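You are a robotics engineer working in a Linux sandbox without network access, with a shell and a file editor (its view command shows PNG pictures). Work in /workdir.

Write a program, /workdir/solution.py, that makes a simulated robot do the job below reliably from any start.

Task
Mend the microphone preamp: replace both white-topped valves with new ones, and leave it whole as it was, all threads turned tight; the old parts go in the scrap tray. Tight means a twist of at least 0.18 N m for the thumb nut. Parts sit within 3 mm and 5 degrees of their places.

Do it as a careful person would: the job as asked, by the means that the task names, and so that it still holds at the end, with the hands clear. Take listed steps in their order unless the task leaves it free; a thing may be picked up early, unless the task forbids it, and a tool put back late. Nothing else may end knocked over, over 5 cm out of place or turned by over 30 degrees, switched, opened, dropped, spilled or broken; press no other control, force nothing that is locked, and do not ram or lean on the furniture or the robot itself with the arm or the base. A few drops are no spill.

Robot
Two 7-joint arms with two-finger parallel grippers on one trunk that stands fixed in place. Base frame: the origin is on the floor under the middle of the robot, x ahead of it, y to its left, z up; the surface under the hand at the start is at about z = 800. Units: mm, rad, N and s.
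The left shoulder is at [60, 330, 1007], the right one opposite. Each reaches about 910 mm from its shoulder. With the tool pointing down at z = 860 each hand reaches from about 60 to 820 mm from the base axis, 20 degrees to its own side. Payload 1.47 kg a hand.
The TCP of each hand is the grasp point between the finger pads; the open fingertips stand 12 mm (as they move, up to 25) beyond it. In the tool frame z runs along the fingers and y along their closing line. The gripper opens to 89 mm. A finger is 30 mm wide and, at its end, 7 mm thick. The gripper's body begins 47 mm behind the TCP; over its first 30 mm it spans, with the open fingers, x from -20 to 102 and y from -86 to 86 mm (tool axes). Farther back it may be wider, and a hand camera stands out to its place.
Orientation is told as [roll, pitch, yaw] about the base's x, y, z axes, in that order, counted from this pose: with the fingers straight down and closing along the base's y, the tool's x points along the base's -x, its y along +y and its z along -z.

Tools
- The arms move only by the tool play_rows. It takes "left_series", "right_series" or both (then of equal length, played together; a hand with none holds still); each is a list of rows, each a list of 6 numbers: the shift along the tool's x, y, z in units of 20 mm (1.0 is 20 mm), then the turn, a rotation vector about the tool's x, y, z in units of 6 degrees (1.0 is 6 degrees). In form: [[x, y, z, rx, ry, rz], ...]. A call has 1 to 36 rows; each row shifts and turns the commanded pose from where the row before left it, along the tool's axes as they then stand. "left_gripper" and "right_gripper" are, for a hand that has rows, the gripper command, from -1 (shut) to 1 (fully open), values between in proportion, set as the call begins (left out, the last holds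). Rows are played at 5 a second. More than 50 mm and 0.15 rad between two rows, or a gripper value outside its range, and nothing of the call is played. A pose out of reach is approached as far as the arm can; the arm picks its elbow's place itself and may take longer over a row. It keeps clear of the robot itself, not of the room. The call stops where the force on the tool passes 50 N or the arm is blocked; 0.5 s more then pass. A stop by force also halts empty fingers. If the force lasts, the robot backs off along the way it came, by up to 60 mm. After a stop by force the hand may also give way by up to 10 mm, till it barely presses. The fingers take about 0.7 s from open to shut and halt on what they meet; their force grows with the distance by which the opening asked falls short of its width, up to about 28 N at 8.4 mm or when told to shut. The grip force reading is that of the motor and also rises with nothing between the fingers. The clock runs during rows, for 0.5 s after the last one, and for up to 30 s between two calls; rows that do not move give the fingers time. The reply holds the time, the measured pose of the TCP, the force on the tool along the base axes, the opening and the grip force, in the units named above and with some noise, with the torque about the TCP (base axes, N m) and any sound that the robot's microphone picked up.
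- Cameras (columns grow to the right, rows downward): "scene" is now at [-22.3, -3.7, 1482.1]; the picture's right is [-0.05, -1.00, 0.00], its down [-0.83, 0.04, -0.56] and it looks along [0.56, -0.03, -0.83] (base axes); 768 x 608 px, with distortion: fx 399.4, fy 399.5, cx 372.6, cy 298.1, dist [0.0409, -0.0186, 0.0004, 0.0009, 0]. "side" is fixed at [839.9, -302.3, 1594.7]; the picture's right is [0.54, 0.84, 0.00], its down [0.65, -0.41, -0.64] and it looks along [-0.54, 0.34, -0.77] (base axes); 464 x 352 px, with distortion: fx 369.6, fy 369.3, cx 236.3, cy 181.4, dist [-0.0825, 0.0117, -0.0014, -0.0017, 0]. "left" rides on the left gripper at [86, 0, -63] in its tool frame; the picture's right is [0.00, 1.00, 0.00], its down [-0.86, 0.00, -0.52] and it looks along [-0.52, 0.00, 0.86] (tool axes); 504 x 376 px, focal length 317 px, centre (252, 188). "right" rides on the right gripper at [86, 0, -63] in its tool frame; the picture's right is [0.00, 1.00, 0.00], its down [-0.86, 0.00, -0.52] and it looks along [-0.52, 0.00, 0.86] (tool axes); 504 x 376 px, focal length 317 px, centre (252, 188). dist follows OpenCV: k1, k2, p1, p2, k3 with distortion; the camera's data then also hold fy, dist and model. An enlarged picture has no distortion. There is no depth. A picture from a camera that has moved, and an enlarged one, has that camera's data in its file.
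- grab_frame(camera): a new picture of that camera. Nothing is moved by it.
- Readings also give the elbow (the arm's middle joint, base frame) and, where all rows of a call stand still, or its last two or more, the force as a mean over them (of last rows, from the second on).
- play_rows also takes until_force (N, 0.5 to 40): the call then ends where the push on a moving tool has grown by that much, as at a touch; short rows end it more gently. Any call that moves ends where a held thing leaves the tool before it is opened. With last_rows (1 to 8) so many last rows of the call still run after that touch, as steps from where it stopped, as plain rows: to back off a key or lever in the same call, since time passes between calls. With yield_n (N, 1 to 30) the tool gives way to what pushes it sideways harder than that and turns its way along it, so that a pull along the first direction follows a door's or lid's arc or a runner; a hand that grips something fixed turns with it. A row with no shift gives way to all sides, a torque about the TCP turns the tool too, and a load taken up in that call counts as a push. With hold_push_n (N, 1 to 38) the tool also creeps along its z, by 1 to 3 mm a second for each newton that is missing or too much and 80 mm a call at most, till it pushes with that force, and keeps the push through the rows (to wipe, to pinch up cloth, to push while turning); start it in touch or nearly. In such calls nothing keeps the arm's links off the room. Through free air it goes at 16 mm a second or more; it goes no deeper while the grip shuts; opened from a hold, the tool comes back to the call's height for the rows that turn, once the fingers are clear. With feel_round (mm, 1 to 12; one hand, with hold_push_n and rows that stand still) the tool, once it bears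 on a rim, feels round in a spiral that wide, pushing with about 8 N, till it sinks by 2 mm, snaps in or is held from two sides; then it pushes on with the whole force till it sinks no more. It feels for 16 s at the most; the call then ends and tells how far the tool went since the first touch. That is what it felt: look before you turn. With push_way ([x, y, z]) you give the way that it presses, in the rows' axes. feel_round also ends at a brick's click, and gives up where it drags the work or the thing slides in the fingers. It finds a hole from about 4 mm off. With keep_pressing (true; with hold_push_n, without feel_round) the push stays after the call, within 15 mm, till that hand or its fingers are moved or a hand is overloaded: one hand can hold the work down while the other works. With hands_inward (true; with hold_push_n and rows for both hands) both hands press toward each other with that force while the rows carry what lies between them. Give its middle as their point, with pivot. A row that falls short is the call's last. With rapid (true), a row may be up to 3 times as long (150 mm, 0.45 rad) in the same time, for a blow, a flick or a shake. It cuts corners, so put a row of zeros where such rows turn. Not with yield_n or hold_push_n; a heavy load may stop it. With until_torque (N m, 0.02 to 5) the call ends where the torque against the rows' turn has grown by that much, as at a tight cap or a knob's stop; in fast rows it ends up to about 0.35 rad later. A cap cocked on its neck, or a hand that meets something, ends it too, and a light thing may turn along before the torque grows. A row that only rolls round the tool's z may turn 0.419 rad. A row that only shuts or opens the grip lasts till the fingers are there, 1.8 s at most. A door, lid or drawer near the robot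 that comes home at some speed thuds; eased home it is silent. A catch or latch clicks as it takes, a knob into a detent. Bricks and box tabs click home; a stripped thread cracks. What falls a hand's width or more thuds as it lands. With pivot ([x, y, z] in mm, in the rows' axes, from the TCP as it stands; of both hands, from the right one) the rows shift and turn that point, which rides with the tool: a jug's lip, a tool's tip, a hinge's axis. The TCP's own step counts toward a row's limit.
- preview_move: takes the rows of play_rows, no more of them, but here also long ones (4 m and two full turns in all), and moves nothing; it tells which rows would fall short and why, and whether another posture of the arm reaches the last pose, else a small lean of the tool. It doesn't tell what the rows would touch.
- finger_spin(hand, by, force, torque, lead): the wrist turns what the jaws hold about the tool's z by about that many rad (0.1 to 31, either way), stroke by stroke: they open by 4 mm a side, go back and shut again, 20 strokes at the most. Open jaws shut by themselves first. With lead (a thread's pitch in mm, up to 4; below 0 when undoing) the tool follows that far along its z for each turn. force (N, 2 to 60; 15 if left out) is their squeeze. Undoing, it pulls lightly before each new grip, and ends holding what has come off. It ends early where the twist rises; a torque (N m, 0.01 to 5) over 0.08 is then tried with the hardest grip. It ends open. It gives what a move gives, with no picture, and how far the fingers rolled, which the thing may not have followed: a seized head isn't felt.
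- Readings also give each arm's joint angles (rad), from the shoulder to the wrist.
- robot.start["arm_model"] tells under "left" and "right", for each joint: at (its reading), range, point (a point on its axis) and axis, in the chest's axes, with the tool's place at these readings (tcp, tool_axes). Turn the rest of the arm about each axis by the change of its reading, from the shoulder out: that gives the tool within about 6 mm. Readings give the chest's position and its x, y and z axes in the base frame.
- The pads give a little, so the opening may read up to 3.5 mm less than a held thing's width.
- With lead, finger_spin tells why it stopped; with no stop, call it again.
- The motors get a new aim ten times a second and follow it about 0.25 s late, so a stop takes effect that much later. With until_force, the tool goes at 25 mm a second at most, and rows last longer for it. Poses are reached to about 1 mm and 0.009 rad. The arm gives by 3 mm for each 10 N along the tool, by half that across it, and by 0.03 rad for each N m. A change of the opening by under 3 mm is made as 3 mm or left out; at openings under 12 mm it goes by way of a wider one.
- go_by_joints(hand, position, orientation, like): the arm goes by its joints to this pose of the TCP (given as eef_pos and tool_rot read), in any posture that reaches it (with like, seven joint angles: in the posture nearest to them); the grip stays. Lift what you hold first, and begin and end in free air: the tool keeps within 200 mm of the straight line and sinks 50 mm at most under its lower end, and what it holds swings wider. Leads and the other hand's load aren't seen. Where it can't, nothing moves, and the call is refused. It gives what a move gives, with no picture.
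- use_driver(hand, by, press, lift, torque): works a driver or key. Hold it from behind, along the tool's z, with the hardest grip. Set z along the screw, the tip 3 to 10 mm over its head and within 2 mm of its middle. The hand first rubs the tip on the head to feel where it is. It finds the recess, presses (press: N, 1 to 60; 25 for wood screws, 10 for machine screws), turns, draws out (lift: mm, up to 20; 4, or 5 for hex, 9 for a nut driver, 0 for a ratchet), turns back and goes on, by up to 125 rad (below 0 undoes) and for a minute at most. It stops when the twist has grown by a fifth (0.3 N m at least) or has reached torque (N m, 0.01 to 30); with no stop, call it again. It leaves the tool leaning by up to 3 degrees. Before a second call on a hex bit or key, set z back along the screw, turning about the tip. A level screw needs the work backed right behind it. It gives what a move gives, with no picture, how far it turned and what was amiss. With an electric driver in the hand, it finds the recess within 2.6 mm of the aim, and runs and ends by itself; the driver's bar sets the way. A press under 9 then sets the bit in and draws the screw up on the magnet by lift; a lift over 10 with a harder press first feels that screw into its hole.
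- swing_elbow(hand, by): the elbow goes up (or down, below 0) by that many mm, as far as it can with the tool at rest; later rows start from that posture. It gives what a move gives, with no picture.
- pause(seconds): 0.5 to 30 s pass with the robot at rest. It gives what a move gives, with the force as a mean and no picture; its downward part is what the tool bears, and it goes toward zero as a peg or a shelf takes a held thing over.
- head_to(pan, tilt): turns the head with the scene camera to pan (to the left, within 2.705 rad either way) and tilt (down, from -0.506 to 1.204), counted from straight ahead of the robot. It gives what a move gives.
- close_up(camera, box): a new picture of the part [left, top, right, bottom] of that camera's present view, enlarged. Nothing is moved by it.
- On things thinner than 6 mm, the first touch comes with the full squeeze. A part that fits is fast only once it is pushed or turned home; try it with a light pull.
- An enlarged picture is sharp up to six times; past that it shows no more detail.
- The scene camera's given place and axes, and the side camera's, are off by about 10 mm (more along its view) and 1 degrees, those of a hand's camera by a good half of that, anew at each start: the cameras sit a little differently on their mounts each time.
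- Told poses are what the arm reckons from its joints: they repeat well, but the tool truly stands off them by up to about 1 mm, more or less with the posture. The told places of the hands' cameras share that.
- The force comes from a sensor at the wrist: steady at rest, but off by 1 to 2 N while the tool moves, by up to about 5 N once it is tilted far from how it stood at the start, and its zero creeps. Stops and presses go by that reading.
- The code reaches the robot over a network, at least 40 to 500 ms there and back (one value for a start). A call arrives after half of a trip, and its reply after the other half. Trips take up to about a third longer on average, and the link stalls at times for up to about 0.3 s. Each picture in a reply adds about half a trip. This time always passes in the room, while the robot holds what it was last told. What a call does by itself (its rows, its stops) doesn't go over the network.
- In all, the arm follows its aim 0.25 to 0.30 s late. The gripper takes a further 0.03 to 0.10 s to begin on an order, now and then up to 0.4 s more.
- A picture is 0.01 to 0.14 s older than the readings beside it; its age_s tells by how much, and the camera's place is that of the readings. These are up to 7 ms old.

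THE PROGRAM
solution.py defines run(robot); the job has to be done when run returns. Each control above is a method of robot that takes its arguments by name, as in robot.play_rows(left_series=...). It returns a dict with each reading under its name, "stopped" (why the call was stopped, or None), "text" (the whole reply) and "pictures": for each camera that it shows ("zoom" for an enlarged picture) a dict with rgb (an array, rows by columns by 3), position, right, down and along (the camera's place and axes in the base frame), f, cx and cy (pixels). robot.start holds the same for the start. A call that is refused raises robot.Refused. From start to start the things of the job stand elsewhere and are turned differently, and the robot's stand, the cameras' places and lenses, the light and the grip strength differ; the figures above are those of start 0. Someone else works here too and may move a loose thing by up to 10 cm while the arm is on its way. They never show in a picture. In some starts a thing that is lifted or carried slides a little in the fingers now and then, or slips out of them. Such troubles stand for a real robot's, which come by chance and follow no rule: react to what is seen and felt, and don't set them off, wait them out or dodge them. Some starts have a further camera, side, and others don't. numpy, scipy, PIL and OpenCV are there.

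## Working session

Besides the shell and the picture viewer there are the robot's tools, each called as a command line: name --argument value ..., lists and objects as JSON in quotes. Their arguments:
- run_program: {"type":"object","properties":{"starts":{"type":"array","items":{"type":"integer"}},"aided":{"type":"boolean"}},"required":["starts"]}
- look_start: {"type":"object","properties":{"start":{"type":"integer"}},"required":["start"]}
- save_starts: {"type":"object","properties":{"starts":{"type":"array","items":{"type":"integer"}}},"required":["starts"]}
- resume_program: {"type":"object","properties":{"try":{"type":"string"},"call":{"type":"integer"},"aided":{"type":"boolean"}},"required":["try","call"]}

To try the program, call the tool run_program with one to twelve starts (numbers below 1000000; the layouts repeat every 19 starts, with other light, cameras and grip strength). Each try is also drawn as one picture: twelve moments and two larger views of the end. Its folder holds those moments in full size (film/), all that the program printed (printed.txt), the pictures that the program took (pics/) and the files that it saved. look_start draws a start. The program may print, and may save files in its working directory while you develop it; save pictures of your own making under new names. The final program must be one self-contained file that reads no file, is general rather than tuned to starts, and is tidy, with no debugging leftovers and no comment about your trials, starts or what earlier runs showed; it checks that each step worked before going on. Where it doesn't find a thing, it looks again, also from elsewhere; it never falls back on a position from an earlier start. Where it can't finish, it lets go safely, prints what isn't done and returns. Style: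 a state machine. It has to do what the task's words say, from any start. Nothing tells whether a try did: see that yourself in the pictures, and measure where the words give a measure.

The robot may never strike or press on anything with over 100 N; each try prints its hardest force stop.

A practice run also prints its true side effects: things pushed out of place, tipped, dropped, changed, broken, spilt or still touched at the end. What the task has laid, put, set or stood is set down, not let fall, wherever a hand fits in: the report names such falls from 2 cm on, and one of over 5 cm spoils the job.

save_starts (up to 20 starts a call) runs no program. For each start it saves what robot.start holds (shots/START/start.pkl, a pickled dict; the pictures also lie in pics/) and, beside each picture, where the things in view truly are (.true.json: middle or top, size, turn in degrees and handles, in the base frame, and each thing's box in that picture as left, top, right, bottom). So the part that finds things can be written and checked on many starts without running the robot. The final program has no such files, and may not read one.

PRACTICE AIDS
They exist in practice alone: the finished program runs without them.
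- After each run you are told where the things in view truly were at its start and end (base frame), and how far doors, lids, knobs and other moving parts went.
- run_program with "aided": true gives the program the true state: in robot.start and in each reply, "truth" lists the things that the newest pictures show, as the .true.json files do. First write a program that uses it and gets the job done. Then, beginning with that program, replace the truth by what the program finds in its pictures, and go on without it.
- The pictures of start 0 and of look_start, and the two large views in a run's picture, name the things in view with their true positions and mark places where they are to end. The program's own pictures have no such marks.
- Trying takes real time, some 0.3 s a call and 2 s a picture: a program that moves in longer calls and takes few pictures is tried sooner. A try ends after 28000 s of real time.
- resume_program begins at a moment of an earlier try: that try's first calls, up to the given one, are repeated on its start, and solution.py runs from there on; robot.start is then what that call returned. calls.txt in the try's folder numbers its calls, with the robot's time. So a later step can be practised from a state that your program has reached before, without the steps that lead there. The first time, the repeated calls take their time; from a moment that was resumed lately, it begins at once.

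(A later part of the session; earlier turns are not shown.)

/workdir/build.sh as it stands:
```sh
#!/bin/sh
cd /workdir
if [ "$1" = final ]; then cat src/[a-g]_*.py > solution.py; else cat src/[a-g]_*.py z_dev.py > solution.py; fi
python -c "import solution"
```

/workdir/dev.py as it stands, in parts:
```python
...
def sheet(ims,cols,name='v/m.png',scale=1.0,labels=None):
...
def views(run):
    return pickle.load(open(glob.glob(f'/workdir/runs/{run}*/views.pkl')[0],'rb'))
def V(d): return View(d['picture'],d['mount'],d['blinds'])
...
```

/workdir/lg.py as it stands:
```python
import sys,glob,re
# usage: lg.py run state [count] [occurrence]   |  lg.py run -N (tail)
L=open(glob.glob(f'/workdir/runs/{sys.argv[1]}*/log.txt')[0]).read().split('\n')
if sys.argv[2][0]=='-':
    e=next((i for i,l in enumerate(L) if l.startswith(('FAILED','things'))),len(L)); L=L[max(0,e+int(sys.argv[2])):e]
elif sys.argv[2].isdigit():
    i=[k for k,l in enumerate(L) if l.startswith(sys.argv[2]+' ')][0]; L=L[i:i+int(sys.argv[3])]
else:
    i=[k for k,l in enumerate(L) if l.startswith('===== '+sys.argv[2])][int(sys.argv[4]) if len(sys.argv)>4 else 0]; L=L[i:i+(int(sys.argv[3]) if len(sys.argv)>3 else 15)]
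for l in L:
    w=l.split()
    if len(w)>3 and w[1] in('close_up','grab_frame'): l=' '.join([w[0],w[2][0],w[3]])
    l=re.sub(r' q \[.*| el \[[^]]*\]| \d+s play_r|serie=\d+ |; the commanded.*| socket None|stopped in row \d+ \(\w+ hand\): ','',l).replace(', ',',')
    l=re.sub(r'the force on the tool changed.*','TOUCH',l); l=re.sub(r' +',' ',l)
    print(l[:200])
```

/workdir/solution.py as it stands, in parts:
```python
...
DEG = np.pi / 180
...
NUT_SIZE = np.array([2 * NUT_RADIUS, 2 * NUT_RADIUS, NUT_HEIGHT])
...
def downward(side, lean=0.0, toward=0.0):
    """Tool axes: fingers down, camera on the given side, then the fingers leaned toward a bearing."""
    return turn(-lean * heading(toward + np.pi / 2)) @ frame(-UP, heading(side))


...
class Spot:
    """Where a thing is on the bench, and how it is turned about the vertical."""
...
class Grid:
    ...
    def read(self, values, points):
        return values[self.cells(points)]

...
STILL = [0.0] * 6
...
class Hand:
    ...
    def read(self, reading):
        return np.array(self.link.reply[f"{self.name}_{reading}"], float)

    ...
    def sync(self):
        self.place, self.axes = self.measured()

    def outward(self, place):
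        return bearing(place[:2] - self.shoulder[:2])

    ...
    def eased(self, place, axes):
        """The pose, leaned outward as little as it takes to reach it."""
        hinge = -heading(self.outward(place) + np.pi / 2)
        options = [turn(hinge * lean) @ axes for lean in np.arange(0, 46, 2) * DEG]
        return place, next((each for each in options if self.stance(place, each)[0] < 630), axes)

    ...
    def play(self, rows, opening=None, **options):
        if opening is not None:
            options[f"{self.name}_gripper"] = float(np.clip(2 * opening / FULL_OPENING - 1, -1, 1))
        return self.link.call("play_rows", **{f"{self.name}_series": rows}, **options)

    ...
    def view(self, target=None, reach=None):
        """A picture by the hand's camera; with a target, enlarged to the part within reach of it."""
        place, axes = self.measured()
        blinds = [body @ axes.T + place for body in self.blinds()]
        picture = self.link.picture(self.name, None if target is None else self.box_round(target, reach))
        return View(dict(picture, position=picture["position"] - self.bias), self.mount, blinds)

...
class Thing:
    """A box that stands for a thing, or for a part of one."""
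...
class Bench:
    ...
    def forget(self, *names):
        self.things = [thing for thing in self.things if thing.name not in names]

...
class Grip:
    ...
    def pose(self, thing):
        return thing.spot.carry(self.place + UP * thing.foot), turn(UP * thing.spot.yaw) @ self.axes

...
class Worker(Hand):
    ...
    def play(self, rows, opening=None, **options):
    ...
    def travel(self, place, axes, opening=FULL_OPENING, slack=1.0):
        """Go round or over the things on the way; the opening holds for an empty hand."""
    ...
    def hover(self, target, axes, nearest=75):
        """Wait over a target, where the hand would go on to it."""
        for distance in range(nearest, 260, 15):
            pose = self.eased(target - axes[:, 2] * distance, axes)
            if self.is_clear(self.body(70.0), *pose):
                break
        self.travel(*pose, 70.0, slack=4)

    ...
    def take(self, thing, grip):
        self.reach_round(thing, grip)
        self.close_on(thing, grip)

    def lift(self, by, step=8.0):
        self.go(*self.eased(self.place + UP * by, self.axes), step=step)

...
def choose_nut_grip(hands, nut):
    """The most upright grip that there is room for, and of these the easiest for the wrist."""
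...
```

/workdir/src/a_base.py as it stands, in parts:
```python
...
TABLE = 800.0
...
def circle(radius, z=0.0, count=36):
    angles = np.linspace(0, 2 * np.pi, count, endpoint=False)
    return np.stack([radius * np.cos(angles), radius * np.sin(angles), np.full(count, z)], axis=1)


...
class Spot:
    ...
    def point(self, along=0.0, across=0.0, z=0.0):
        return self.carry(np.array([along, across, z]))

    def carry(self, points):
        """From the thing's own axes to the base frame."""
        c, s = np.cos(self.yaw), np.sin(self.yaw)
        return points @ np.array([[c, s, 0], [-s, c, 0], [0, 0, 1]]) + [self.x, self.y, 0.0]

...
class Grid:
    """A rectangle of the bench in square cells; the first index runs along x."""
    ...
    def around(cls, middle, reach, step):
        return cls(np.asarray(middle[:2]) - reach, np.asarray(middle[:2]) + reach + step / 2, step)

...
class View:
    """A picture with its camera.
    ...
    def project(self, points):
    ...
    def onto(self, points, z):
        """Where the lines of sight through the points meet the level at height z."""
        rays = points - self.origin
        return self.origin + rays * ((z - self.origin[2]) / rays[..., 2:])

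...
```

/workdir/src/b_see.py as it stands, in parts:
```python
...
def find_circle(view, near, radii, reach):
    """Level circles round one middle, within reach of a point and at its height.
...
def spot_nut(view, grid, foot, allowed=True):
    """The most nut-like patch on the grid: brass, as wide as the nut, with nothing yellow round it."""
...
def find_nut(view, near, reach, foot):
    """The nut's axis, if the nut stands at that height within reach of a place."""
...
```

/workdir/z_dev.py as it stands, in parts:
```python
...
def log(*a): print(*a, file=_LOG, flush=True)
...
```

```bash
cd /workdir && cp solution.py old/final_033.py && ./build.sh && echo "MOST_SETBACKS_IN_A_STATE = 2" >> solution.py && python - <<'E'
import cv2,numpy as np
ims=[cv2.resize(cv2.imread(f'runs/033_start108/pics/{n}.png'),(400,300)) for n in ('365_zoom','368_zoom','381_zoom','399_zoom','440_zoom','490_zoom','533_zoom','575_zoom','791_zoom')]
cv2.imwrite('v/m.png',np.vstack([np.hstack(ims[i:i+3]) for i in (0,3,6)]))
E
```

```text
(no output)
```

View /workdir/v/m.png

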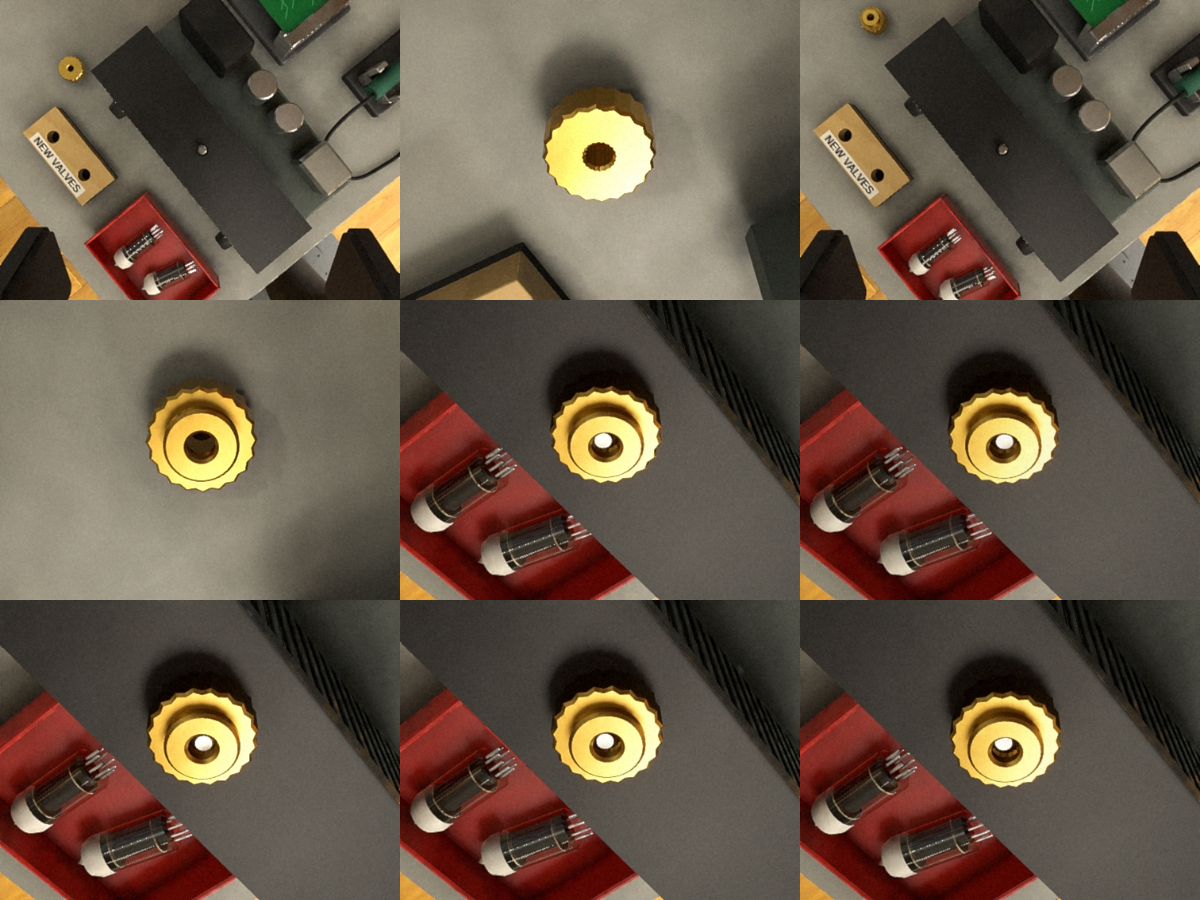

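run_program --starts '[108]' --aided true

```text
start 108: the program ran to its end; ended at 1074 s after 366 calls; force stops 0; side effects: none; picture: runs/034_start108/film.png
truly, at the start (base frame, mm): microphone preamp middle [515.0, -69.0, 869.0], turned 180.0 degrees; valve guard middle [515.0, -44.0, 889.0], turned 180.0 degrees; silver-topped valve middle [698.0, 93.0, 811.0], turned 106.0 degrees; silver-topped valve middle [620.0, 132.0, 811.0], turned 141.0 degrees; thumb nut middle [515.0, -44.0, 934.0], turned 180.0 degrees; scrap tray top [455.0, 70.0, 803.0], turned 180.0 degrees; soldering iron middle [452.0, -302.0, 841.0], turned -90.0 degrees; soldering iron cord middle [397.0, -270.0, 809.0]; soldering iron rest middle [450.0, -300.0, 825.0], turned -90.0 degrees; circuit board middle [610.0, -220.0, 850.0], turned 180.0 degrees; scrap tray middle [455.0, 70.0, 815.0], turned 180.0 degrees; tip temperature knob middle [452.0, -451.0, 846.0], turned to 0.0 degrees (shut 0.0, open 270.0); circuit board holder middle [610.0, -220.0, 823.0], turned 180.0 degrees; soldering station power switch middle [520.0, -449.0, 841.0], turned to -0.0 degrees (shut 0.0, open 48.0)
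truly, at the end (base frame, mm): microphone preamp middle [515.0, -68.0, 869.0], turned -180.0 degrees; valve guard middle [515.0, -44.0, 889.0], turned -180.0 degrees; silver-topped valve middle [584.0, -44.0, 884.0], turned 166.0 degrees; silver-topped valve middle [488.0, -44.0, 884.0], turned 164.0 degrees; silver-topped valve middle [446.0, -44.0, 884.0], turned -180.0 degrees; thumb nut middle [515.0, -44.0, 934.0], turned 61.0 degrees; white-topped valve middle [482.0, 69.0, 814.0], turned 180.0 degrees; white-topped valve middle [430.0, 65.0, 814.0], turned 165.0 degrees; scrap tray top [455.0, 70.0, 803.0], turned -180.0 degrees; soldering iron cord middle [397.0, -270.0, 809.0]; soldering iron middle [452.0, -302.0, 841.0], turned -90.0 degrees; soldering iron rest middle [450.0, -300.0, 825.0], turned -90.0 degrees; tip temperature knob middle [452.0, -451.0, 846.0], turned to 0.0 degrees (shut 0.0, open 270.0); soldering station power switch middle [520.0, -449.0, 841.0], turned to -0.0 degrees (shut 0.0, open 48.0); soldering station middle [480.0, -530.0, 857.0], turned 180.0 degrees
truly, parts that move: tip temperature knob turns from 0 (shut) to 270 (open) degrees: 0 at the start, 0 to 0 on the way, 0 at the end; soldering station power switch turns from 0 (shut) to 48 (open) degrees: -0 at the start, -0 to -0 on the way, -0 at the end; lead tester test button slides from 0 (shut) to 3 (open) mm: -0 at the start, -0 to -0 on the way, -0 at the end
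The preamp is mended.
```

```bash
cd /workdir; cat dev.py | head -60; cat ex_drop.py; grep "=====" runs/034_start108/log.txt | tr '\n' ';'; python lg.py 034 stow_nut 14; python lg.py 034 screw_on 40
```

```text
import pickle,glob,os
for f in sorted(glob.glob("/workdir/src/[a-g]_*.py")): exec(compile(open(f).read(),f,"exec"))
np.set_printoptions(precision=2,suppress=True,linewidth=170)
def sheet(ims,cols,name='v/m.png',scale=1.0,labels=None):
    out=[]
    for k,i in enumerate(ims):
        i=np.asarray(i)
        if i.ndim==2: i=np.dstack([i*255.0]*3)
        i=np.clip(i,0,255).astype(np.uint8)
        if scale!=1: i=cv2.resize(i,None,fx=scale,fy=scale,interpolation=cv2.INTER_AREA)
        i=np.ascontiguousarray(i)
        if labels: cv2.putText(i,str(labels[k]),(3,14),0,0.45,(255,255,0),1)
        out.append(i)
    H=max(i.shape[0] for i in out);W=max(i.shape[1] for i in out)
    rows=-(-len(out)//cols); S=np.zeros((rows*H,cols*W,3),np.uint8)
    for k,i in enumerate(out): S[k//cols*H:k//cols*H+i.shape[0],k%cols*W:k%cols*W+i.shape[1]]=i
    cv2.imwrite('/workdir/'+name,S[:,:,::-1])
def surveys():
    for f in sorted(glob.glob('/workdir/runs/*/survey.pkl')):
        if '/010_' in f: continue
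        yield f.split('/')[-2],pickle.load(open(f,'rb'))
def views(run):
    return pickle.load(open(glob.glob(f'/workdir/runs/{run}*/views.pkl')[0],'rb'))
def V(d): return View(d['picture'],d['mount'],d['blinds'])
def show(items,cols=4,scale=0.6):
    ims=[];lab=[]
    for run,ks in items:
        vs=views(run)
        for k in ks:
            ims.append(cv2.resize(vs[k]['picture']['rgb'],(504,376))); lab.append(f"{run[-7:]} #{k} {vs[k]['state']}")
    sheet(ims,cols,labels=lab,scale=scale)
def rebuild(run):
    vs=views(run); S=[d for d in vs if d['state']=='survey']
    class R: start=pickle.load(open('/workdir/shots/19/start.pkl','rb'))
    j=Job(R()); b=j.bench; b.stud=Spot(*S[0]['stud']); c=b.read([V(d) for d in S if d['target'] is None][:5])
    for d in S:
        if d['target'] is not None:
            sp=min(c,key=lambda s:np.linalg.norm(s.xy-d['target'][:2])); sp,q=find_valve(V(d),sp,8,20*DEG)
            if q>0.45 and len(b.all('valve'))<2: b.things.append(Thing('valve',LYING_VALVE,sp))
    b.sort_out_clutter(); return j
def job_at(run,call):
    import zlib,io
    class R:
        start=pickle.load(open('/workdir/shots/19/start.pkl','rb')); Refused=RuntimeError
    class U(pickle.Unpickler):
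        def persistent_load(self,i): return R if i=='robot' else globals()[i]
        def find_class(self,m,n): return globals()[n] if n in globals() and m not in('numpy','collections') and not m.startswith('numpy') else super().find_class(m,n)
    name,data=pickle.load(open(glob.glob(f'/workdir/runs/{run}*/states.pkl')[0],'rb'))[call]
    j=U(io.BytesIO(zlib.decompress(data))).load()
    if not hasattr(j.bench,'guard_fell'): j.bench.guard_fell=j.guard_rolled=False
    return j
def until(job, state, names):
    while state is not None and state.__name__ not in names: state = job.step(state)
    return state
def drop(job, hand):
    name, hand.load = hand.load.name, None
    hand.play([STILL] * 6, hand.grip.width + 12); hand.go(hand.place + UP * 30)
    job.trouble = Slipped(name)
def EXPERIMENT(job):
    for H, ahead in DROPS:
        guard = job.bench.one('guard'); grip = job.choose_guard_grip(guard); hand = job.use(grip.hand)
        hand.take(guard, grip); hand.lift(H, 20.0)
        if ahead: hand.go(hand.place + job.bench.stud.point(*ahead) - job.bench.stud.point())
        drop(job, hand); log('DROPPED', H, ahead); n = job.link.robot.n; job.setbacks.clear()
        state = until(job, job.recover, ('pull', 'give_up', 'finish'))
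        print('drop', H, ahead, '->', state.__name__, job.link.robot.n - n)
        if state.__name__ != 'pull': return
        job.fetch_guard(); job.fit_guard(); job.refitted.clear()
===== locate call 0 uuuu;===== calibrate call 1 uuuu;===== survey call 54 uuuu;===== fetch_nut call 74 uuuu;===== stow_nut call 88 uuuu;===== fetch_guard call 95 uuuu;===== stow_guard call 107 uuuu;===== inspect call 115 uuuu;===== pull call 123 soso;===== scrap call 130 seso;===== check_tray call 142 seso;===== pull call 146 seso;===== scrap call 153 sese;===== check_tray call 165 sese;===== fetch_valve call 169 sese;===== hand_over call 182 sese;===== insert call 201 sese;===== fetch_valve call 227 snse;===== hand_over call 243 snse;===== insert call 261 snse;===== inspect call 285 snsn;===== fetch_guard call 293 ssss;===== fit_guard call 308 ssss;===== fetch_nut call 333 ssss;===== screw_on call 342 ssss;===== finish call 362 ssss;===== stow_nut call 88 uuuu
89 l [645.5,1.4,966.1] w 26.8 F [-0.4,-0.5,-0.6] 
90 l [671.2,10.4,851.8] w 26.8 F [-0.4,-0.2,-0.8] 
91 l [671.3,10.1,852.5] w 26.8 F [-0.2,-0.2,-0.5] 
92 l force=2.5 [671.6,9.8,829.8] w 26.8 F [-0.3,-0.6,0.5] TOUCH
93 l force=2.5 [671.5,9.9,829.8] w 26.8 F [-0.2,-0.6,0.5] TOUCH
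94 l gripp=-0.01 [671.5,9.9,829.8] w 43.6 F [-0.4,-0.5,0.0] 
95 l [671.1,9.5,869.6] w 43.6 F [-0.2,-0.4,-0.3] 
===== fetch_guard call 95 uuuu
96 l gripp=1.0 [554.0,129.0,981.8] w 88.9 F [-0.5,-0.6,-0.3] 
97 l gripp=1.0 [377.6,308.7,1059.8] w 88.9 F [-0.3,-0.4,-0.3] 
98 l gripp=1.0 [290.5,399.7,1100.4] w 88.9 F [-0.5,-0.3,-0.2] 
99 438s go_by_ l [291.0,399.1,1100.7] w 88.9 F [-0.5,-0.4,-0.3] 
100 r gripp=0.48 [387.7,-158.6,1021.1] w 66.0 F [0.3,-0.3,0.0] 
===== screw_on call 342 ssss
343 l [620.0,-7.3,969.4] w 26.8 F [-0.1,-0.6,-0.2] 
344 l [515.7,-43.7,990.6] w 26.8 F [-0.5,-0.7,-0.4] 
345 l [512.9,-46.6,977.6] w 26.8 F [-0.2,-0.9,-0.6] 
346 l [511.9,-46.4,976.9] w 26.8 F [-0.5,-1.0,-0.6] 
347 l force=2.5 [512.1,-46.2,967.0] w 26.8 F [-0.1,-0.8,0.5] TOUCH
348 l force=2.5 [512.0,-46.2,967.0] w 26.8 F [-0.2,-0.6,0.7] TOUCH
349 l [511.9,-46.2,969.5] w 26.8 F [-0.3,-0.6,-0.3] 
350 l [514.7,-43.3,969.7] w 26.8 F [-0.4,-0.9,-0.4] 
351 l [514.6,-42.3,969.7] w 26.8 F [-0.5,-0.9,-0.4] 
352 l force=2.5 [514.7,-42.7,964.3] w 26.8 F [-0.1,-1.9,-0.8] TOUCH
353 l n=5 n=1 [514.5,-43.1,961.4] w 26.4 F [0.3,-1.4,4.0] 
354 l n=2 n=1 [514.5,-43.2,961.3] w 26.4 F [0.3,-0.3,2.1] 
355 l gripp=-0.01 [514.0,-43.7,960.7] w 43.6 F [-0.2,-0.6,-0.1] 
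356 l [514.0,-42.9,961.5] w 43.6 F [-0.3,-0.7,-0.3] 
357 l [515.2,-43.0,961.8] w 43.6 F [-0.5,-0.6,-0.2] 
358 958s finger l by=31 lead=1.0 force=20 torqu=0.27 [514.7,-43.3,959.9] w 40.5 F [-0.1,-0.8,-0.1] 18.85 
359 1018s finger l by=31 lead=1.0 force=20 torqu=0.27 [515.0,-43.7,958.9] w 40.5 F [0.2,-0.6,-0.2] 15.708 
360 1062s finger l by=31 lead=1.0 force=20 torqu=0.27 [515.2,-43.7,958.9] w 39.2 F [0.1,-0.9,-0.1] 6.318 the twist at the wrist rose to the torque asked for
361 l gripp=-0.01 [515.2,-43.7,958.9] w 44.4 F [0.0,-0.8,0.0] 
362 l [515.3,-43.3,998.7] w 44.4 F [0.0,-0.8,-0.3] 
===== finish call 362 ssss
363 l gripp=1.0 [439.3,105.0,1032.2] w 88.4 F [0.2,-0.6,-0.1] 
364 l gripp=1.0 [327.0,326.2,1082.5] w 88.4 F [0.2,-0.6,-0.4] 
365 l gripp=1.0 [289.1,399.2,1099.4] w 88.4 F [0.0,-0.9,-0.1] 
366 1074s go_by_ l [288.9,399.0,1099.7] w 88.4 F [0.0,-0.8,-0.2] 
things [('tray',array([454.8, 71.7]),0),('holder',array([599.9, 72.2]),0),('guard',array([514.8,-42.5]),0),('nut',array([514.8,-42.5]),-39)]
```

```bash
cd /workdir && cat > t_nut2.py <<'E'
from dev import *
import json
vs=views('034'); 
for k,d in enumerate(vs):
    if d['state']=='fetch_nut': print(k,d['call'],d['mount'],[t for t in d['truth'] if 'nut' in t['name']])
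m=[d for d in vs if d['hand']=='left'][-1]['mount']
def load(n):
    j=json.load(open(f'runs/033_start108/pics/{n}.json')); j={k:(np.array(v) if isinstance(v,list) else v) for k,v in j.items()}
    j['rgb']=cv2.imread(f'runs/033_start108/pics/{n}.png')[:,:,::-1]; return j
j=load('399_zoom'); print({k:v for k,v in j.items() if k!='rgb'})
ims=[]
for n in ('368_zoom','399_zoom'):
    v=View(load(n),m)
    c=v.onto(v.origin+v.axes[:,2],TABLE+15)
    s=spot_nut(v,Grid.around(c,20,1.0),TABLE); print(n,s, find_nut(v,c,20,TABLE))
    for radii,z in (((3.5,),15),((8.0,),15),((8.5,),15),((7.5,),15),((8.0,3.5),15),((13.1,),15),((13.1,),10),((13.1,),9),((13.1,),8),((13.1,),7),((13.1,3.5),15)):
        print(radii,z,find_circle(v,s.point(z=TABLE+z),radii,7))
    h,_=find_circle(v,s.point(z=TABLE+15),(8.0,3.5),7)
    im=cv2.resize(np.ascontiguousarray(v.rgb.astype(np.uint8)),None,fx=3,fy=3,interpolation=cv2.INTER_CUBIC)
    for r,z,col in ((8,15,(255,0,0)),(3.5,15,(255,0,0)),(13.5,9,(0,0,255)),(8,9,(0,255,0)),(13.5,0,(0,255,255))):
        for p in v.project(h.carry(circle(r,TABLE+z,60))): cv2.circle(im,tuple(np.int32((p+0.5)*3)),1,col,-1)
    H,W=im.shape[:2]; ims.append(im[H//2-350:H//2+300,W//2-300:W//2+300])
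sheet(ims,2)
E
python t_nut2.py
```

```text
22 77 [ 0.85  0.06  7.43  0.    0.01 -0.01] [{'name': 'thumb nut', 'centre': [515.0, -44.0, 934.0], 'size': [27.0, 27.0, 15.0], 'yaw': 180.0, 'tilt': 0, 'foot_top_z': [927.0, 942.0]}]
36 336 [ 0.85  0.06  7.43  0.    0.01 -0.01] [{'name': 'thumb nut', 'centre': [671.0, 10.0, 807.0], 'size': [27.0, 27.0, 15.0], 'yaw': 83.0, 'tilt': 0, 'foot_top_z': [800.0, 815.0]}]
{'position': array([749.7, -49.9, 968.2]), 'right': array([-0.5 , -0.87, -0.  ]), 'down': array([-0.82,  0.47,  0.33]), 'along': array([-0.28,  0.16, -0.95]), 'f': 832.1, 'cx': 265.1, 'cy': 173.6, 'age_s': 0.028}
368_zoom Spot(x=np.float64(671.0444807208673), y=np.float64(12.020065693500428), yaw=0.0) Spot(x=np.float64(671.0516005573664), y=np.float64(11.8491033050588), yaw=0.0)
(3.5,) 15 (Spot(x=np.float64(671.4260700656661), y=np.float64(11.47826799537383), yaw=0.0), 0.7723127007484436)
(8.0,) 15 (Spot(x=np.float64(675.4410950583322), y=np.float64(10.481284170517164), yaw=0.0), 0.3843255043029785)
(8.5,) 15 (Spot(x=np.float64(674.9909265219659), y=np.float64(9.999305697187845), yaw=0.0), 0.4009408950805664)
(7.5,) 15 (Spot(x=np.float64(675.5115479015827), y=np.float64(10.625201281624573), yaw=0.0), 0.34236830472946167)
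(8.0, 3.5) 15 (Spot(x=np.float64(671.0613109758988), y=np.float64(11.782476671196587), yaw=0.0), 0.364740252494812)
(13.1,) 15 (Spot(x=np.float64(671.0313594754148), y=np.float64(11.720057605508256), yaw=0.0), 0.6665827035903931)
(13.1,) 10 (Spot(x=np.float64(668.1125483329969), y=np.float64(13.276803120184656), yaw=0.0), 0.753700315952301)
(13.1,) 9 (Spot(x=np.float64(667.5323231285811), y=np.float64(13.607468925535262), yaw=0.0), 0.7714698910713196)
(13.1,) 8 (Spot(x=np.float64(666.9605693064115), y=np.float64(13.935446565060651), yaw=0.0), 0.7837941646575928)
(13.1,) 7 (Spot(x=np.float64(666.386670852168), y=np.float64(14.249534080548205), yaw=0.0), 0.7888611555099487)
(13.1, 3.5) 15 (Spot(x=np.float64(671.0516005573664), y=np.float64(11.8491033050588), yaw=0.0), 0.7635499238967896)
399_zoom Spot(x=np.float64(706.5287338573762), y=np.float64(-24.328512821730513), yaw=0.0) Spot(x=np.float64(703.4335319479883), y=np.float64(-22.53979639154337), yaw=0.0)
(3.5,) 15 (Spot(x=np.float64(703.2374234537477), y=np.float64(-22.590352516370096), yaw=0.0), 0.7689945697784424)
(8.0,) 15 (Spot(x=np.float64(702.7789587709531), y=np.float64(-22.438933773771996), yaw=0.0), 0.7390950322151184)
(8.5,) 15 (Spot(x=np.float64(702.648096786816), y=np.float64(-22.401242578821176), yaw=0.0), 0.7458387613296509)
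(7.5,) 15 (Spot(x=np.float64(706.5630533698534), y=np.float64(-23.824322971066987), yaw=0.0), 0.5698115825653076)
(8.0, 3.5) 15 (Spot(x=np.float64(702.8948929681095), y=np.float64(-22.477069384485326), yaw=0.0), 0.7674036026000977)
(13.1,) 15 (Spot(x=np.float64(705.7888046230614), y=np.float64(-24.128213107605266), yaw=0.0), 0.535223662853241)
(13.1,) 10 (Spot(x=np.float64(702.7833009680593), y=np.float64(-22.32114514501096), yaw=0.0), 0.6444674730300903)
(13.1,) 9 (Spot(x=np.float64(702.4576464907262), y=np.float64(-22.162161095381702), yaw=0.0), 0.6728898286819458)
(13.1,) 8 (Spot(x=np.float64(702.1349769384615), y=np.float64(-21.99223321139569), yaw=0.0), 0.6937289237976074)
(13.1,) 7 (Spot(x=np.float64(701.8159232391147), y=np.float64(-21.80797570763445), yaw=0.0), 0.7162055373191833)
(13.1, 3.5) 15 (Spot(x=np.float64(703.4335319479883), y=np.float64(-22.53979639154337), yaw=0.0), 0.5833917856216431)
```

View /workdir/v/m.png

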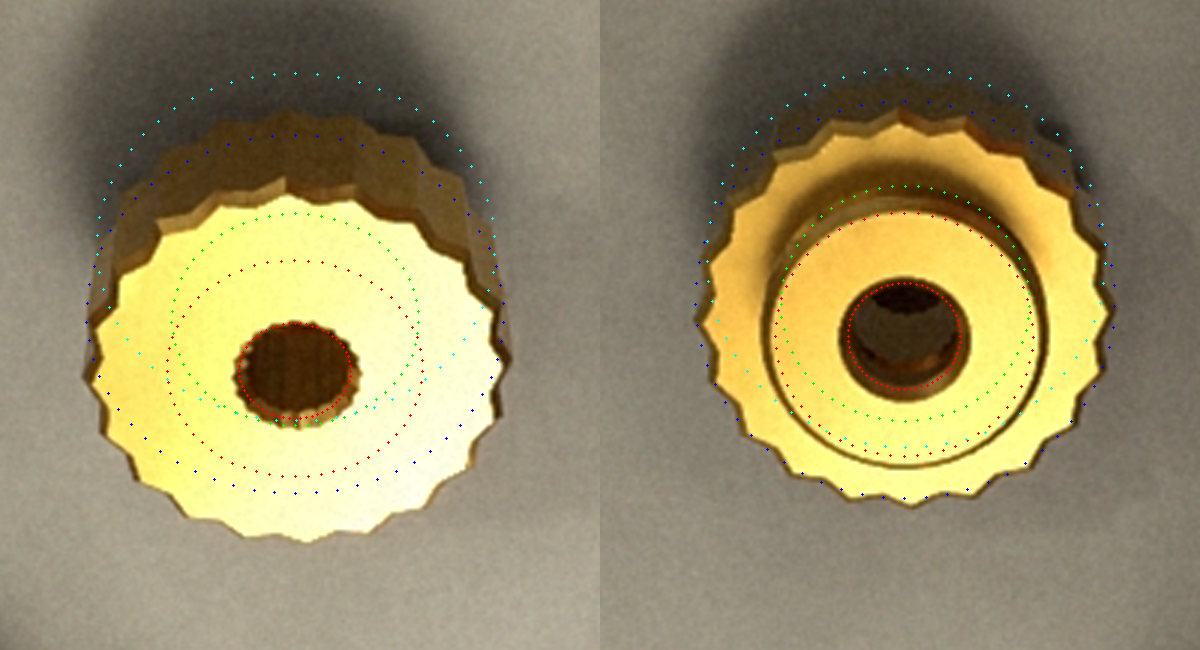

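```bash
cd /workdir && grep -l "nut slipped" runs/*/log.txt; for f in $(grep -l "nut slipped" runs/*/log.txt); do echo $f; grep -B3 -A60 "nut slipped" $f | grep -o "thumbnut[^ ]*" | uniq | head -3; done
cat > ex_nut.py <<'E'
def true_nut(job, hand):
    T = [t for t in job.link.robot.grab_frame(camera=hand.name).get('truth', []) if 'nut' in t['name']]
    return T[0] if T else None
def EXPERIMENT(job):
    hand = job.left; rng = np.random.default_rng(1)
    for k in range(14):
        H = rng.uniform(30, 150); side = hand.outward(np.array([660., 30.])) + rng.uniform(-1, 1); lean = rng.uniform(0, 14) * DEG
        hand.travel(np.array([670., 40., 830 + H]), downward(side, lean, hand.outward(np.array([660., 30.]))))
        hand.load = None
        hand.play([[rng.uniform(-.3, .3), rng.uniform(-.3, .3), 0, 0, 0, 0]] * 3 + [STILL] * 5, 34); hand.sync()
        hand.travel(np.array([600., 60., 1000.]), downward(0.0))
        t = true_nut(job, hand); print(k, round(H), t and (t['centre'], t['yaw'], t['tilt']))
        if t is None: return
        nut = Thing('nut', NUT_SIZE, Spot(*t['centre'][:2])); job.bench.forget('nut'); job.bench.things.append(nut)
        grip = choose_nut_grip([hand], nut); hand.hover(nut.top, grip.pose(nut)[1]); v = hand.view(nut.top, 35)
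        if 45 < t['tilt'] < 135: return
        nut.spot = find_nut(v, nut.spot.xy, 20, TABLE) or nut.spot
        hand.take(nut, grip); hand.lift(25.0)
E
./build.sh && cat ex_nut.py >> solution.py && echo "034_start108 88" > resume.txt
```

```text
runs/015_start26/log.txt
runs/028_start94/log.txt
runs/015_start26/log.txt
runs/028_start94/log.txt
thumbnut[368,-95,807]y-77.0t0
```

resume_program --try "034_start108" --call 88 --aided true

```text
start 108: the program ran to its end; ended at 424 s after 6 calls; force stops 0; side effects: none; picture: runs/035_start108/film.png
truly, at the start (base frame, mm): microphone preamp middle [515.0, -69.0, 869.0], turned 180.0 degrees; valve guard middle [515.0, -44.0, 889.0], turned 180.0 degrees; silver-topped valve middle [698.0, 93.0, 811.0], turned 106.0 degrees; silver-topped valve middle [620.0, 132.0, 811.0], turned 141.0 degrees; thumb nut middle [515.0, -44.0, 934.0], turned 180.0 degrees; scrap tray top [455.0, 70.0, 803.0], turned 180.0 degrees; soldering iron middle [452.0, -302.0, 841.0], turned -90.0 degrees; soldering iron cord middle [397.0, -270.0, 809.0]; soldering iron rest middle [450.0, -300.0, 825.0], turned -90.0 degrees; circuit board middle [610.0, -220.0, 850.0], turned 180.0 degrees; scrap tray middle [455.0, 70.0, 815.0], turned 180.0 degrees; tip temperature knob middle [452.0, -451.0, 846.0], turned to 0.0 degrees (shut 0.0, open 270.0); circuit board holder middle [610.0, -220.0, 823.0], turned 180.0 degrees; soldering station power switch middle [520.0, -449.0, 841.0], turned to -0.0 degrees (shut 0.0, open 48.0)
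truly, at the end (base frame, mm): microphone preamp middle [515.0, -68.0, 869.0], turned -180.0 degrees; valve guard middle [515.0, -44.0, 889.0], turned -180.0 degrees; silver-topped valve middle [740.0, 118.0, 811.0], turned -149.0 degrees; silver-topped valve middle [542.0, -44.0, 884.0], turned -180.0 degrees; silver-topped valve middle [620.0, 132.0, 811.0], turned 141.0 degrees; thumb nut middle [684.0, 70.0, 807.0], turned 176.0 degrees; white-topped valve middle [584.0, -44.0, 884.0], turned -180.0 degrees; white-topped valve middle [488.0, -44.0, 884.0], turned -180.0 degrees; scrap tray top [455.0, 70.0, 803.0], turned 180.0 degrees; valve holder middle [600.0, 70.0, 808.0], turned 180.0 degrees; scrap tray middle [455.0, 70.0, 815.0], turned 180.0 degrees; circuit board middle [610.0, -220.0, 850.0], turned 180.0 degrees; soldering iron cord middle [397.0, -270.0, 809.0]; circuit board holder middle [610.0, -220.0, 823.0], turned 180.0 degrees; soldering iron middle [452.0, -302.0, 841.0], turned -90.0 degrees; lead tester test button middle [810.0, -190.0, 856.0], slid to -0.0 (shut 0.0, open 3.0)
truly, parts that move: tip temperature knob turns from 0 (shut) to 270 (open) degrees: 0 at the start, 0 to 0 on the way, 0 at the end; soldering station power switch turns from 0 (shut) to 48 (open) degrees: -0 at the start, -0 to -0 on the way, -0 at the end; lead tester test button slides from 0 (shut) to 3 (open) mm: -0 at the start, -0 to -0 on the way, -0 at the end
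0 91 ([684.0, 70.0, 807.0], 176.0, 180)
FAILED in  Trouble('no hand gets at the nut')
```

```bash
cd /workdir && sed -i 's/\[670., 40., 830 + H\]/[715., 10., 830 + H]/' ex_nut.py && ./build.sh && cat ex_nut.py >> solution.py && echo "034_start108 342" > resume.txt
```

```text
(no output)
```

resume_program --try "034_start108" --call 342 --aided true

```text
start 108: the program ran to its end; ended at 875 s after 3 calls; force stops 0; side effects: preamp nut is still touched; picture: runs/036_start108/film.png
truly, at the start (base frame, mm): microphone preamp middle [515.0, -69.0, 869.0], turned 180.0 degrees; valve guard middle [515.0, -44.0, 889.0], turned 180.0 degrees; silver-topped valve middle [698.0, 93.0, 811.0], turned 106.0 degrees; silver-topped valve middle [620.0, 132.0, 811.0], turned 141.0 degrees; thumb nut middle [515.0, -44.0, 934.0], turned 180.0 degrees; scrap tray top [455.0, 70.0, 803.0], turned 180.0 degrees; soldering iron middle [452.0, -302.0, 841.0], turned -90.0 degrees; soldering iron cord middle [397.0, -270.0, 809.0]; soldering iron rest middle [450.0, -300.0, 825.0], turned -90.0 degrees; circuit board middle [610.0, -220.0, 850.0], turned 180.0 degrees; scrap tray middle [455.0, 70.0, 815.0], turned 180.0 degrees; tip temperature knob middle [452.0, -451.0, 846.0], turned to 0.0 degrees (shut 0.0, open 270.0); circuit board holder middle [610.0, -220.0, 823.0], turned 180.0 degrees; soldering station power switch middle [520.0, -449.0, 841.0], turned to -0.0 degrees (shut 0.0, open 48.0)
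truly, at the end (base frame, mm): microphone preamp middle [515.0, -68.0, 869.0], turned -180.0 degrees; valve guard middle [514.0, -44.0, 889.0], turned -180.0 degrees; silver-topped valve middle [584.0, -44.0, 884.0], turned 179.0 degrees; silver-topped valve middle [488.0, -44.0, 884.0], turned 163.0 degrees; thumb nut middle [706.0, 11.0, 867.0], turned 124.0 degrees; white-topped valve middle [480.0, 69.0, 814.0], turned -180.0 degrees; white-topped valve middle [429.0, 64.0, 814.0], turned 165.0 degrees; scrap tray top [455.0, 70.0, 803.0], turned -180.0 degrees; valve holder middle [600.0, 70.0, 808.0], turned 180.0 degrees; lead tester test button middle [810.0, -190.0, 856.0], slid to -0.0 (shut 0.0, open 3.0); lead tester middle [810.0, -195.0, 826.0], turned 180.0 degrees; circuit board middle [610.0, -220.0, 850.0], turned 180.0 degrees; circuit board holder middle [610.0, -220.0, 823.0], turned 180.0 degrees; scrap tray middle [455.0, 70.0, 815.0], turned -180.0 degrees; soldering iron cord middle [397.0, -270.0, 809.0]; soldering iron middle [452.0, -302.0, 841.0], turned -90.0 degrees
truly, parts that move: tip temperature knob turns from 0 (shut) to 270 (open) degrees: 0 at the start, 0 to 0 on the way, 0 at the end; soldering station power switch turns from 0 (shut) to 48 (open) degrees: -0 at the start, -0 to -0 on the way, -0 at the end; lead tester test button slides from 0 (shut) to 3 (open) mm: -0 at the start, -0 to -0 on the way, -0 at the end
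FAILED in  Trouble('the left hand fell short of its aim')
```

```bash
cd /workdir && python - <<'E'
s=open('ex_nut.py').read()
s=s.replace("hand.travel(np.array([715., 10., 830 + H]), downward(side, lean, hand.outward(np.array([660., 30.]))))","hand.travel(*hand.eased(np.array([680., 30., 830 + H]), downward(side, lean, hand.outward(np.array([660., 30.])))))")
s=s.replace("np.array([600., 60., 1000.])","np.array([590., 80., 960.])").replace("grip = choose_nut_grip([hand], nut); hand.hover","grip = choose_nut_grip([hand], nut); log('LEAN', grip.lean / DEG); hand.hover")
open('ex_nut.py','w').write(s)
E
./build.sh && cat ex_nut.py >> solution.py
```

```text
(no output)
```

resume_program --try "034_start108" --call 342 --aided true

```text
start 108: the program ran to its end; ended at 1052 s after 117 calls; force stops 0; side effects: preamp nut on the floor; picture: runs/037_start108/film.png
truly, at the start (base frame, mm): microphone preamp middle [515.0, -69.0, 869.0], turned 180.0 degrees; valve guard middle [515.0, -44.0, 889.0], turned 180.0 degrees; silver-topped valve middle [698.0, 93.0, 811.0], turned 106.0 degrees; silver-topped valve middle [620.0, 132.0, 811.0], turned 141.0 degrees; thumb nut middle [515.0, -44.0, 934.0], turned 180.0 degrees; scrap tray top [455.0, 70.0, 803.0], turned 180.0 degrees; soldering iron middle [452.0, -302.0, 841.0], turned -90.0 degrees; soldering iron cord middle [397.0, -270.0, 809.0]; soldering iron rest middle [450.0, -300.0, 825.0], turned -90.0 degrees; circuit board middle [610.0, -220.0, 850.0], turned 180.0 degrees; scrap tray middle [455.0, 70.0, 815.0], turned 180.0 degrees; tip temperature knob middle [452.0, -451.0, 846.0], turned to 0.0 degrees (shut 0.0, open 270.0); circuit board holder middle [610.0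, -220.0, 823.0], turned 180.0 degrees; soldering station power switch middle [520.0, -449.0, 841.0], turned to -0.0 degrees (shut 0.0, open 48.0)
truly, at the end (base frame, mm): microphone preamp middle [515.0, -68.0, 869.0], turned -180.0 degrees; valve guard middle [514.0, -44.0, 889.0], turned -180.0 degrees; silver-topped valve middle [584.0, -44.0, 884.0], turned 179.0 degrees; silver-topped valve middle [542.0, -44.0, 884.0], turned -180.0 degrees; thumb nut middle [644.0, 1344.0, 13.0], turned -82.0 degrees; white-topped valve middle [480.0, 69.0, 814.0], turned -180.0 degrees; white-topped valve middle [429.0, 64.0, 814.0], turned 165.0 degrees; scrap tray top [455.0, 70.0, 803.0], turned -180.0 degrees; valve holder middle [599.0, 70.0, 808.0], turned -180.0 degrees; scrap tray middle [455.0, 70.0, 815.0], turned -180.0 degrees; circuit board middle [610.0, -220.0, 850.0], turned 180.0 degrees; soldering iron cord middle [397.0, -270.0, 809.0]; circuit board holder middle [610.0, -220.0, 823.0], turned 180.0 degrees; soldering iron middle [452.0, -302.0, 841.0], turned -90.0 degrees; soldering iron rest middle [450.0, -300.0, 825.0], turned -90.0 degrees; tip temperature knob middle [452.0, -451.0, 846.0], turned to 0.0 degrees (shut 0.0, open 270.0)
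truly, parts that move: tip temperature knob turns from 0 (shut) to 270 (open) degrees: 0 at the start, 0 to 0 on the way, 0 at the end; soldering station power switch turns from 0 (shut) to 48 (open) degrees: -0 at the start, -0 to -0 on the way, -0 at the end; lead tester test button slides from 0 (shut) to 3 (open) mm: -0 at the start, -0 to -0 on the way, -0 at the end
0 91 ([663.0, 108.0, 807.0], -100.0, 180)
1 81 ([686.0, 26.0, 807.0], -102.0, 180)
2 120 ([715.0, 10.0, 807.0], -135.0, 0)
3 84 ([664.0, 88.0, 807.0], -137.0, 180)
4 120 ([680.0, 34.0, 807.0], -109.0, 0)
5 117 ([677.0, 33.0, 807.0], -89.0, 0)
6 92 ([712.0, -39.0, 807.0], 158.0, 180)
7 140 ([644.0, 1344.0, 13.0], -82.0, 90)
FAILED in  Trouble('no hand gets at the nut')
```

```bash
cd /workdir && cat > t_nut3.py <<'E'
from dev import *
import json
R=[]
for f in sorted(glob.glob('runs/0[1-9]*/views.pkl')):
    try: vs=pickle.load(open(f,'rb'))
    except Exception: continue
    for k,d in enumerate(vs):
        if d.get('target') is None or d['state'] not in ('fetch_nut','') or not d.get('truth'): continue
        T=[t for t in d['truth'] if 'nut' in t['name']]
        if not T or abs(d['target'][2]-T[0]['centre'][2]-7.5)>3 or np.linalg.norm(d['target'][:2]-T[0]['centre'][:2])>20: continue
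        v=V(d); foot=d['target'][2]-15
        s=find_nut(v,d['target'][:2],20,foot)
        if s is None: print('no nut',f,k,T[0]); continue
        top=s.point(z=foot+15)
        R.append((f.split('/')[1],k,T[0]['tilt'],foot,*[find_circle(v,top,r,reach)[1] for r,reach in (((8.7,),2),((8.7,),4),((8.5,),3))], *(s.xy-T[0]['centre'][:2]), *(find_circle(v,top,(8.7,3.5),5)[0].xy-T[0]['centre'][:2])))
for up in (0,1):
    A=[r for r in R if (r[2]>90)==up]; X=np.array([r[4:] for r in A]); print('upended',up,len(A),'min',X.min(0),'max',X.max(0))
    if up:
        for r in A: print(r[:4],np.array(r[4:]))
E
time python t_nut3.py
```

```text
upended 0 79 min [-0.    0.16  0.03 -2.37 -1.79 -2.07 -1.85] max [0.08 0.39 0.23 2.   2.44 2.05 2.48]
upended 1 4 min [ 0.33  0.4   0.38  0.06  1.52 -0.57  1.51] max [ 0.5   0.64  0.55  0.73  2.15 -0.23  1.88]
('037_start108', 0, 180, np.float64(800.0)) [ 0.38  0.44  0.41  0.73  1.65 -0.23  1.51]
('037_start108', 1, 180, np.float64(800.0)) [ 0.5   0.62  0.55  0.06  1.52 -0.24  1.67]
('037_start108', 3, 180, np.float64(800.0)) [ 0.33  0.4   0.38  0.48  2.15 -0.57  1.65]
('037_start108', 6, 180, np.float64(800.0)) [ 0.45  0.64  0.55  0.24  1.81 -0.44  1.88]
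real	0m5.023s
user	0m2.938s
sys	0m0.727s
```

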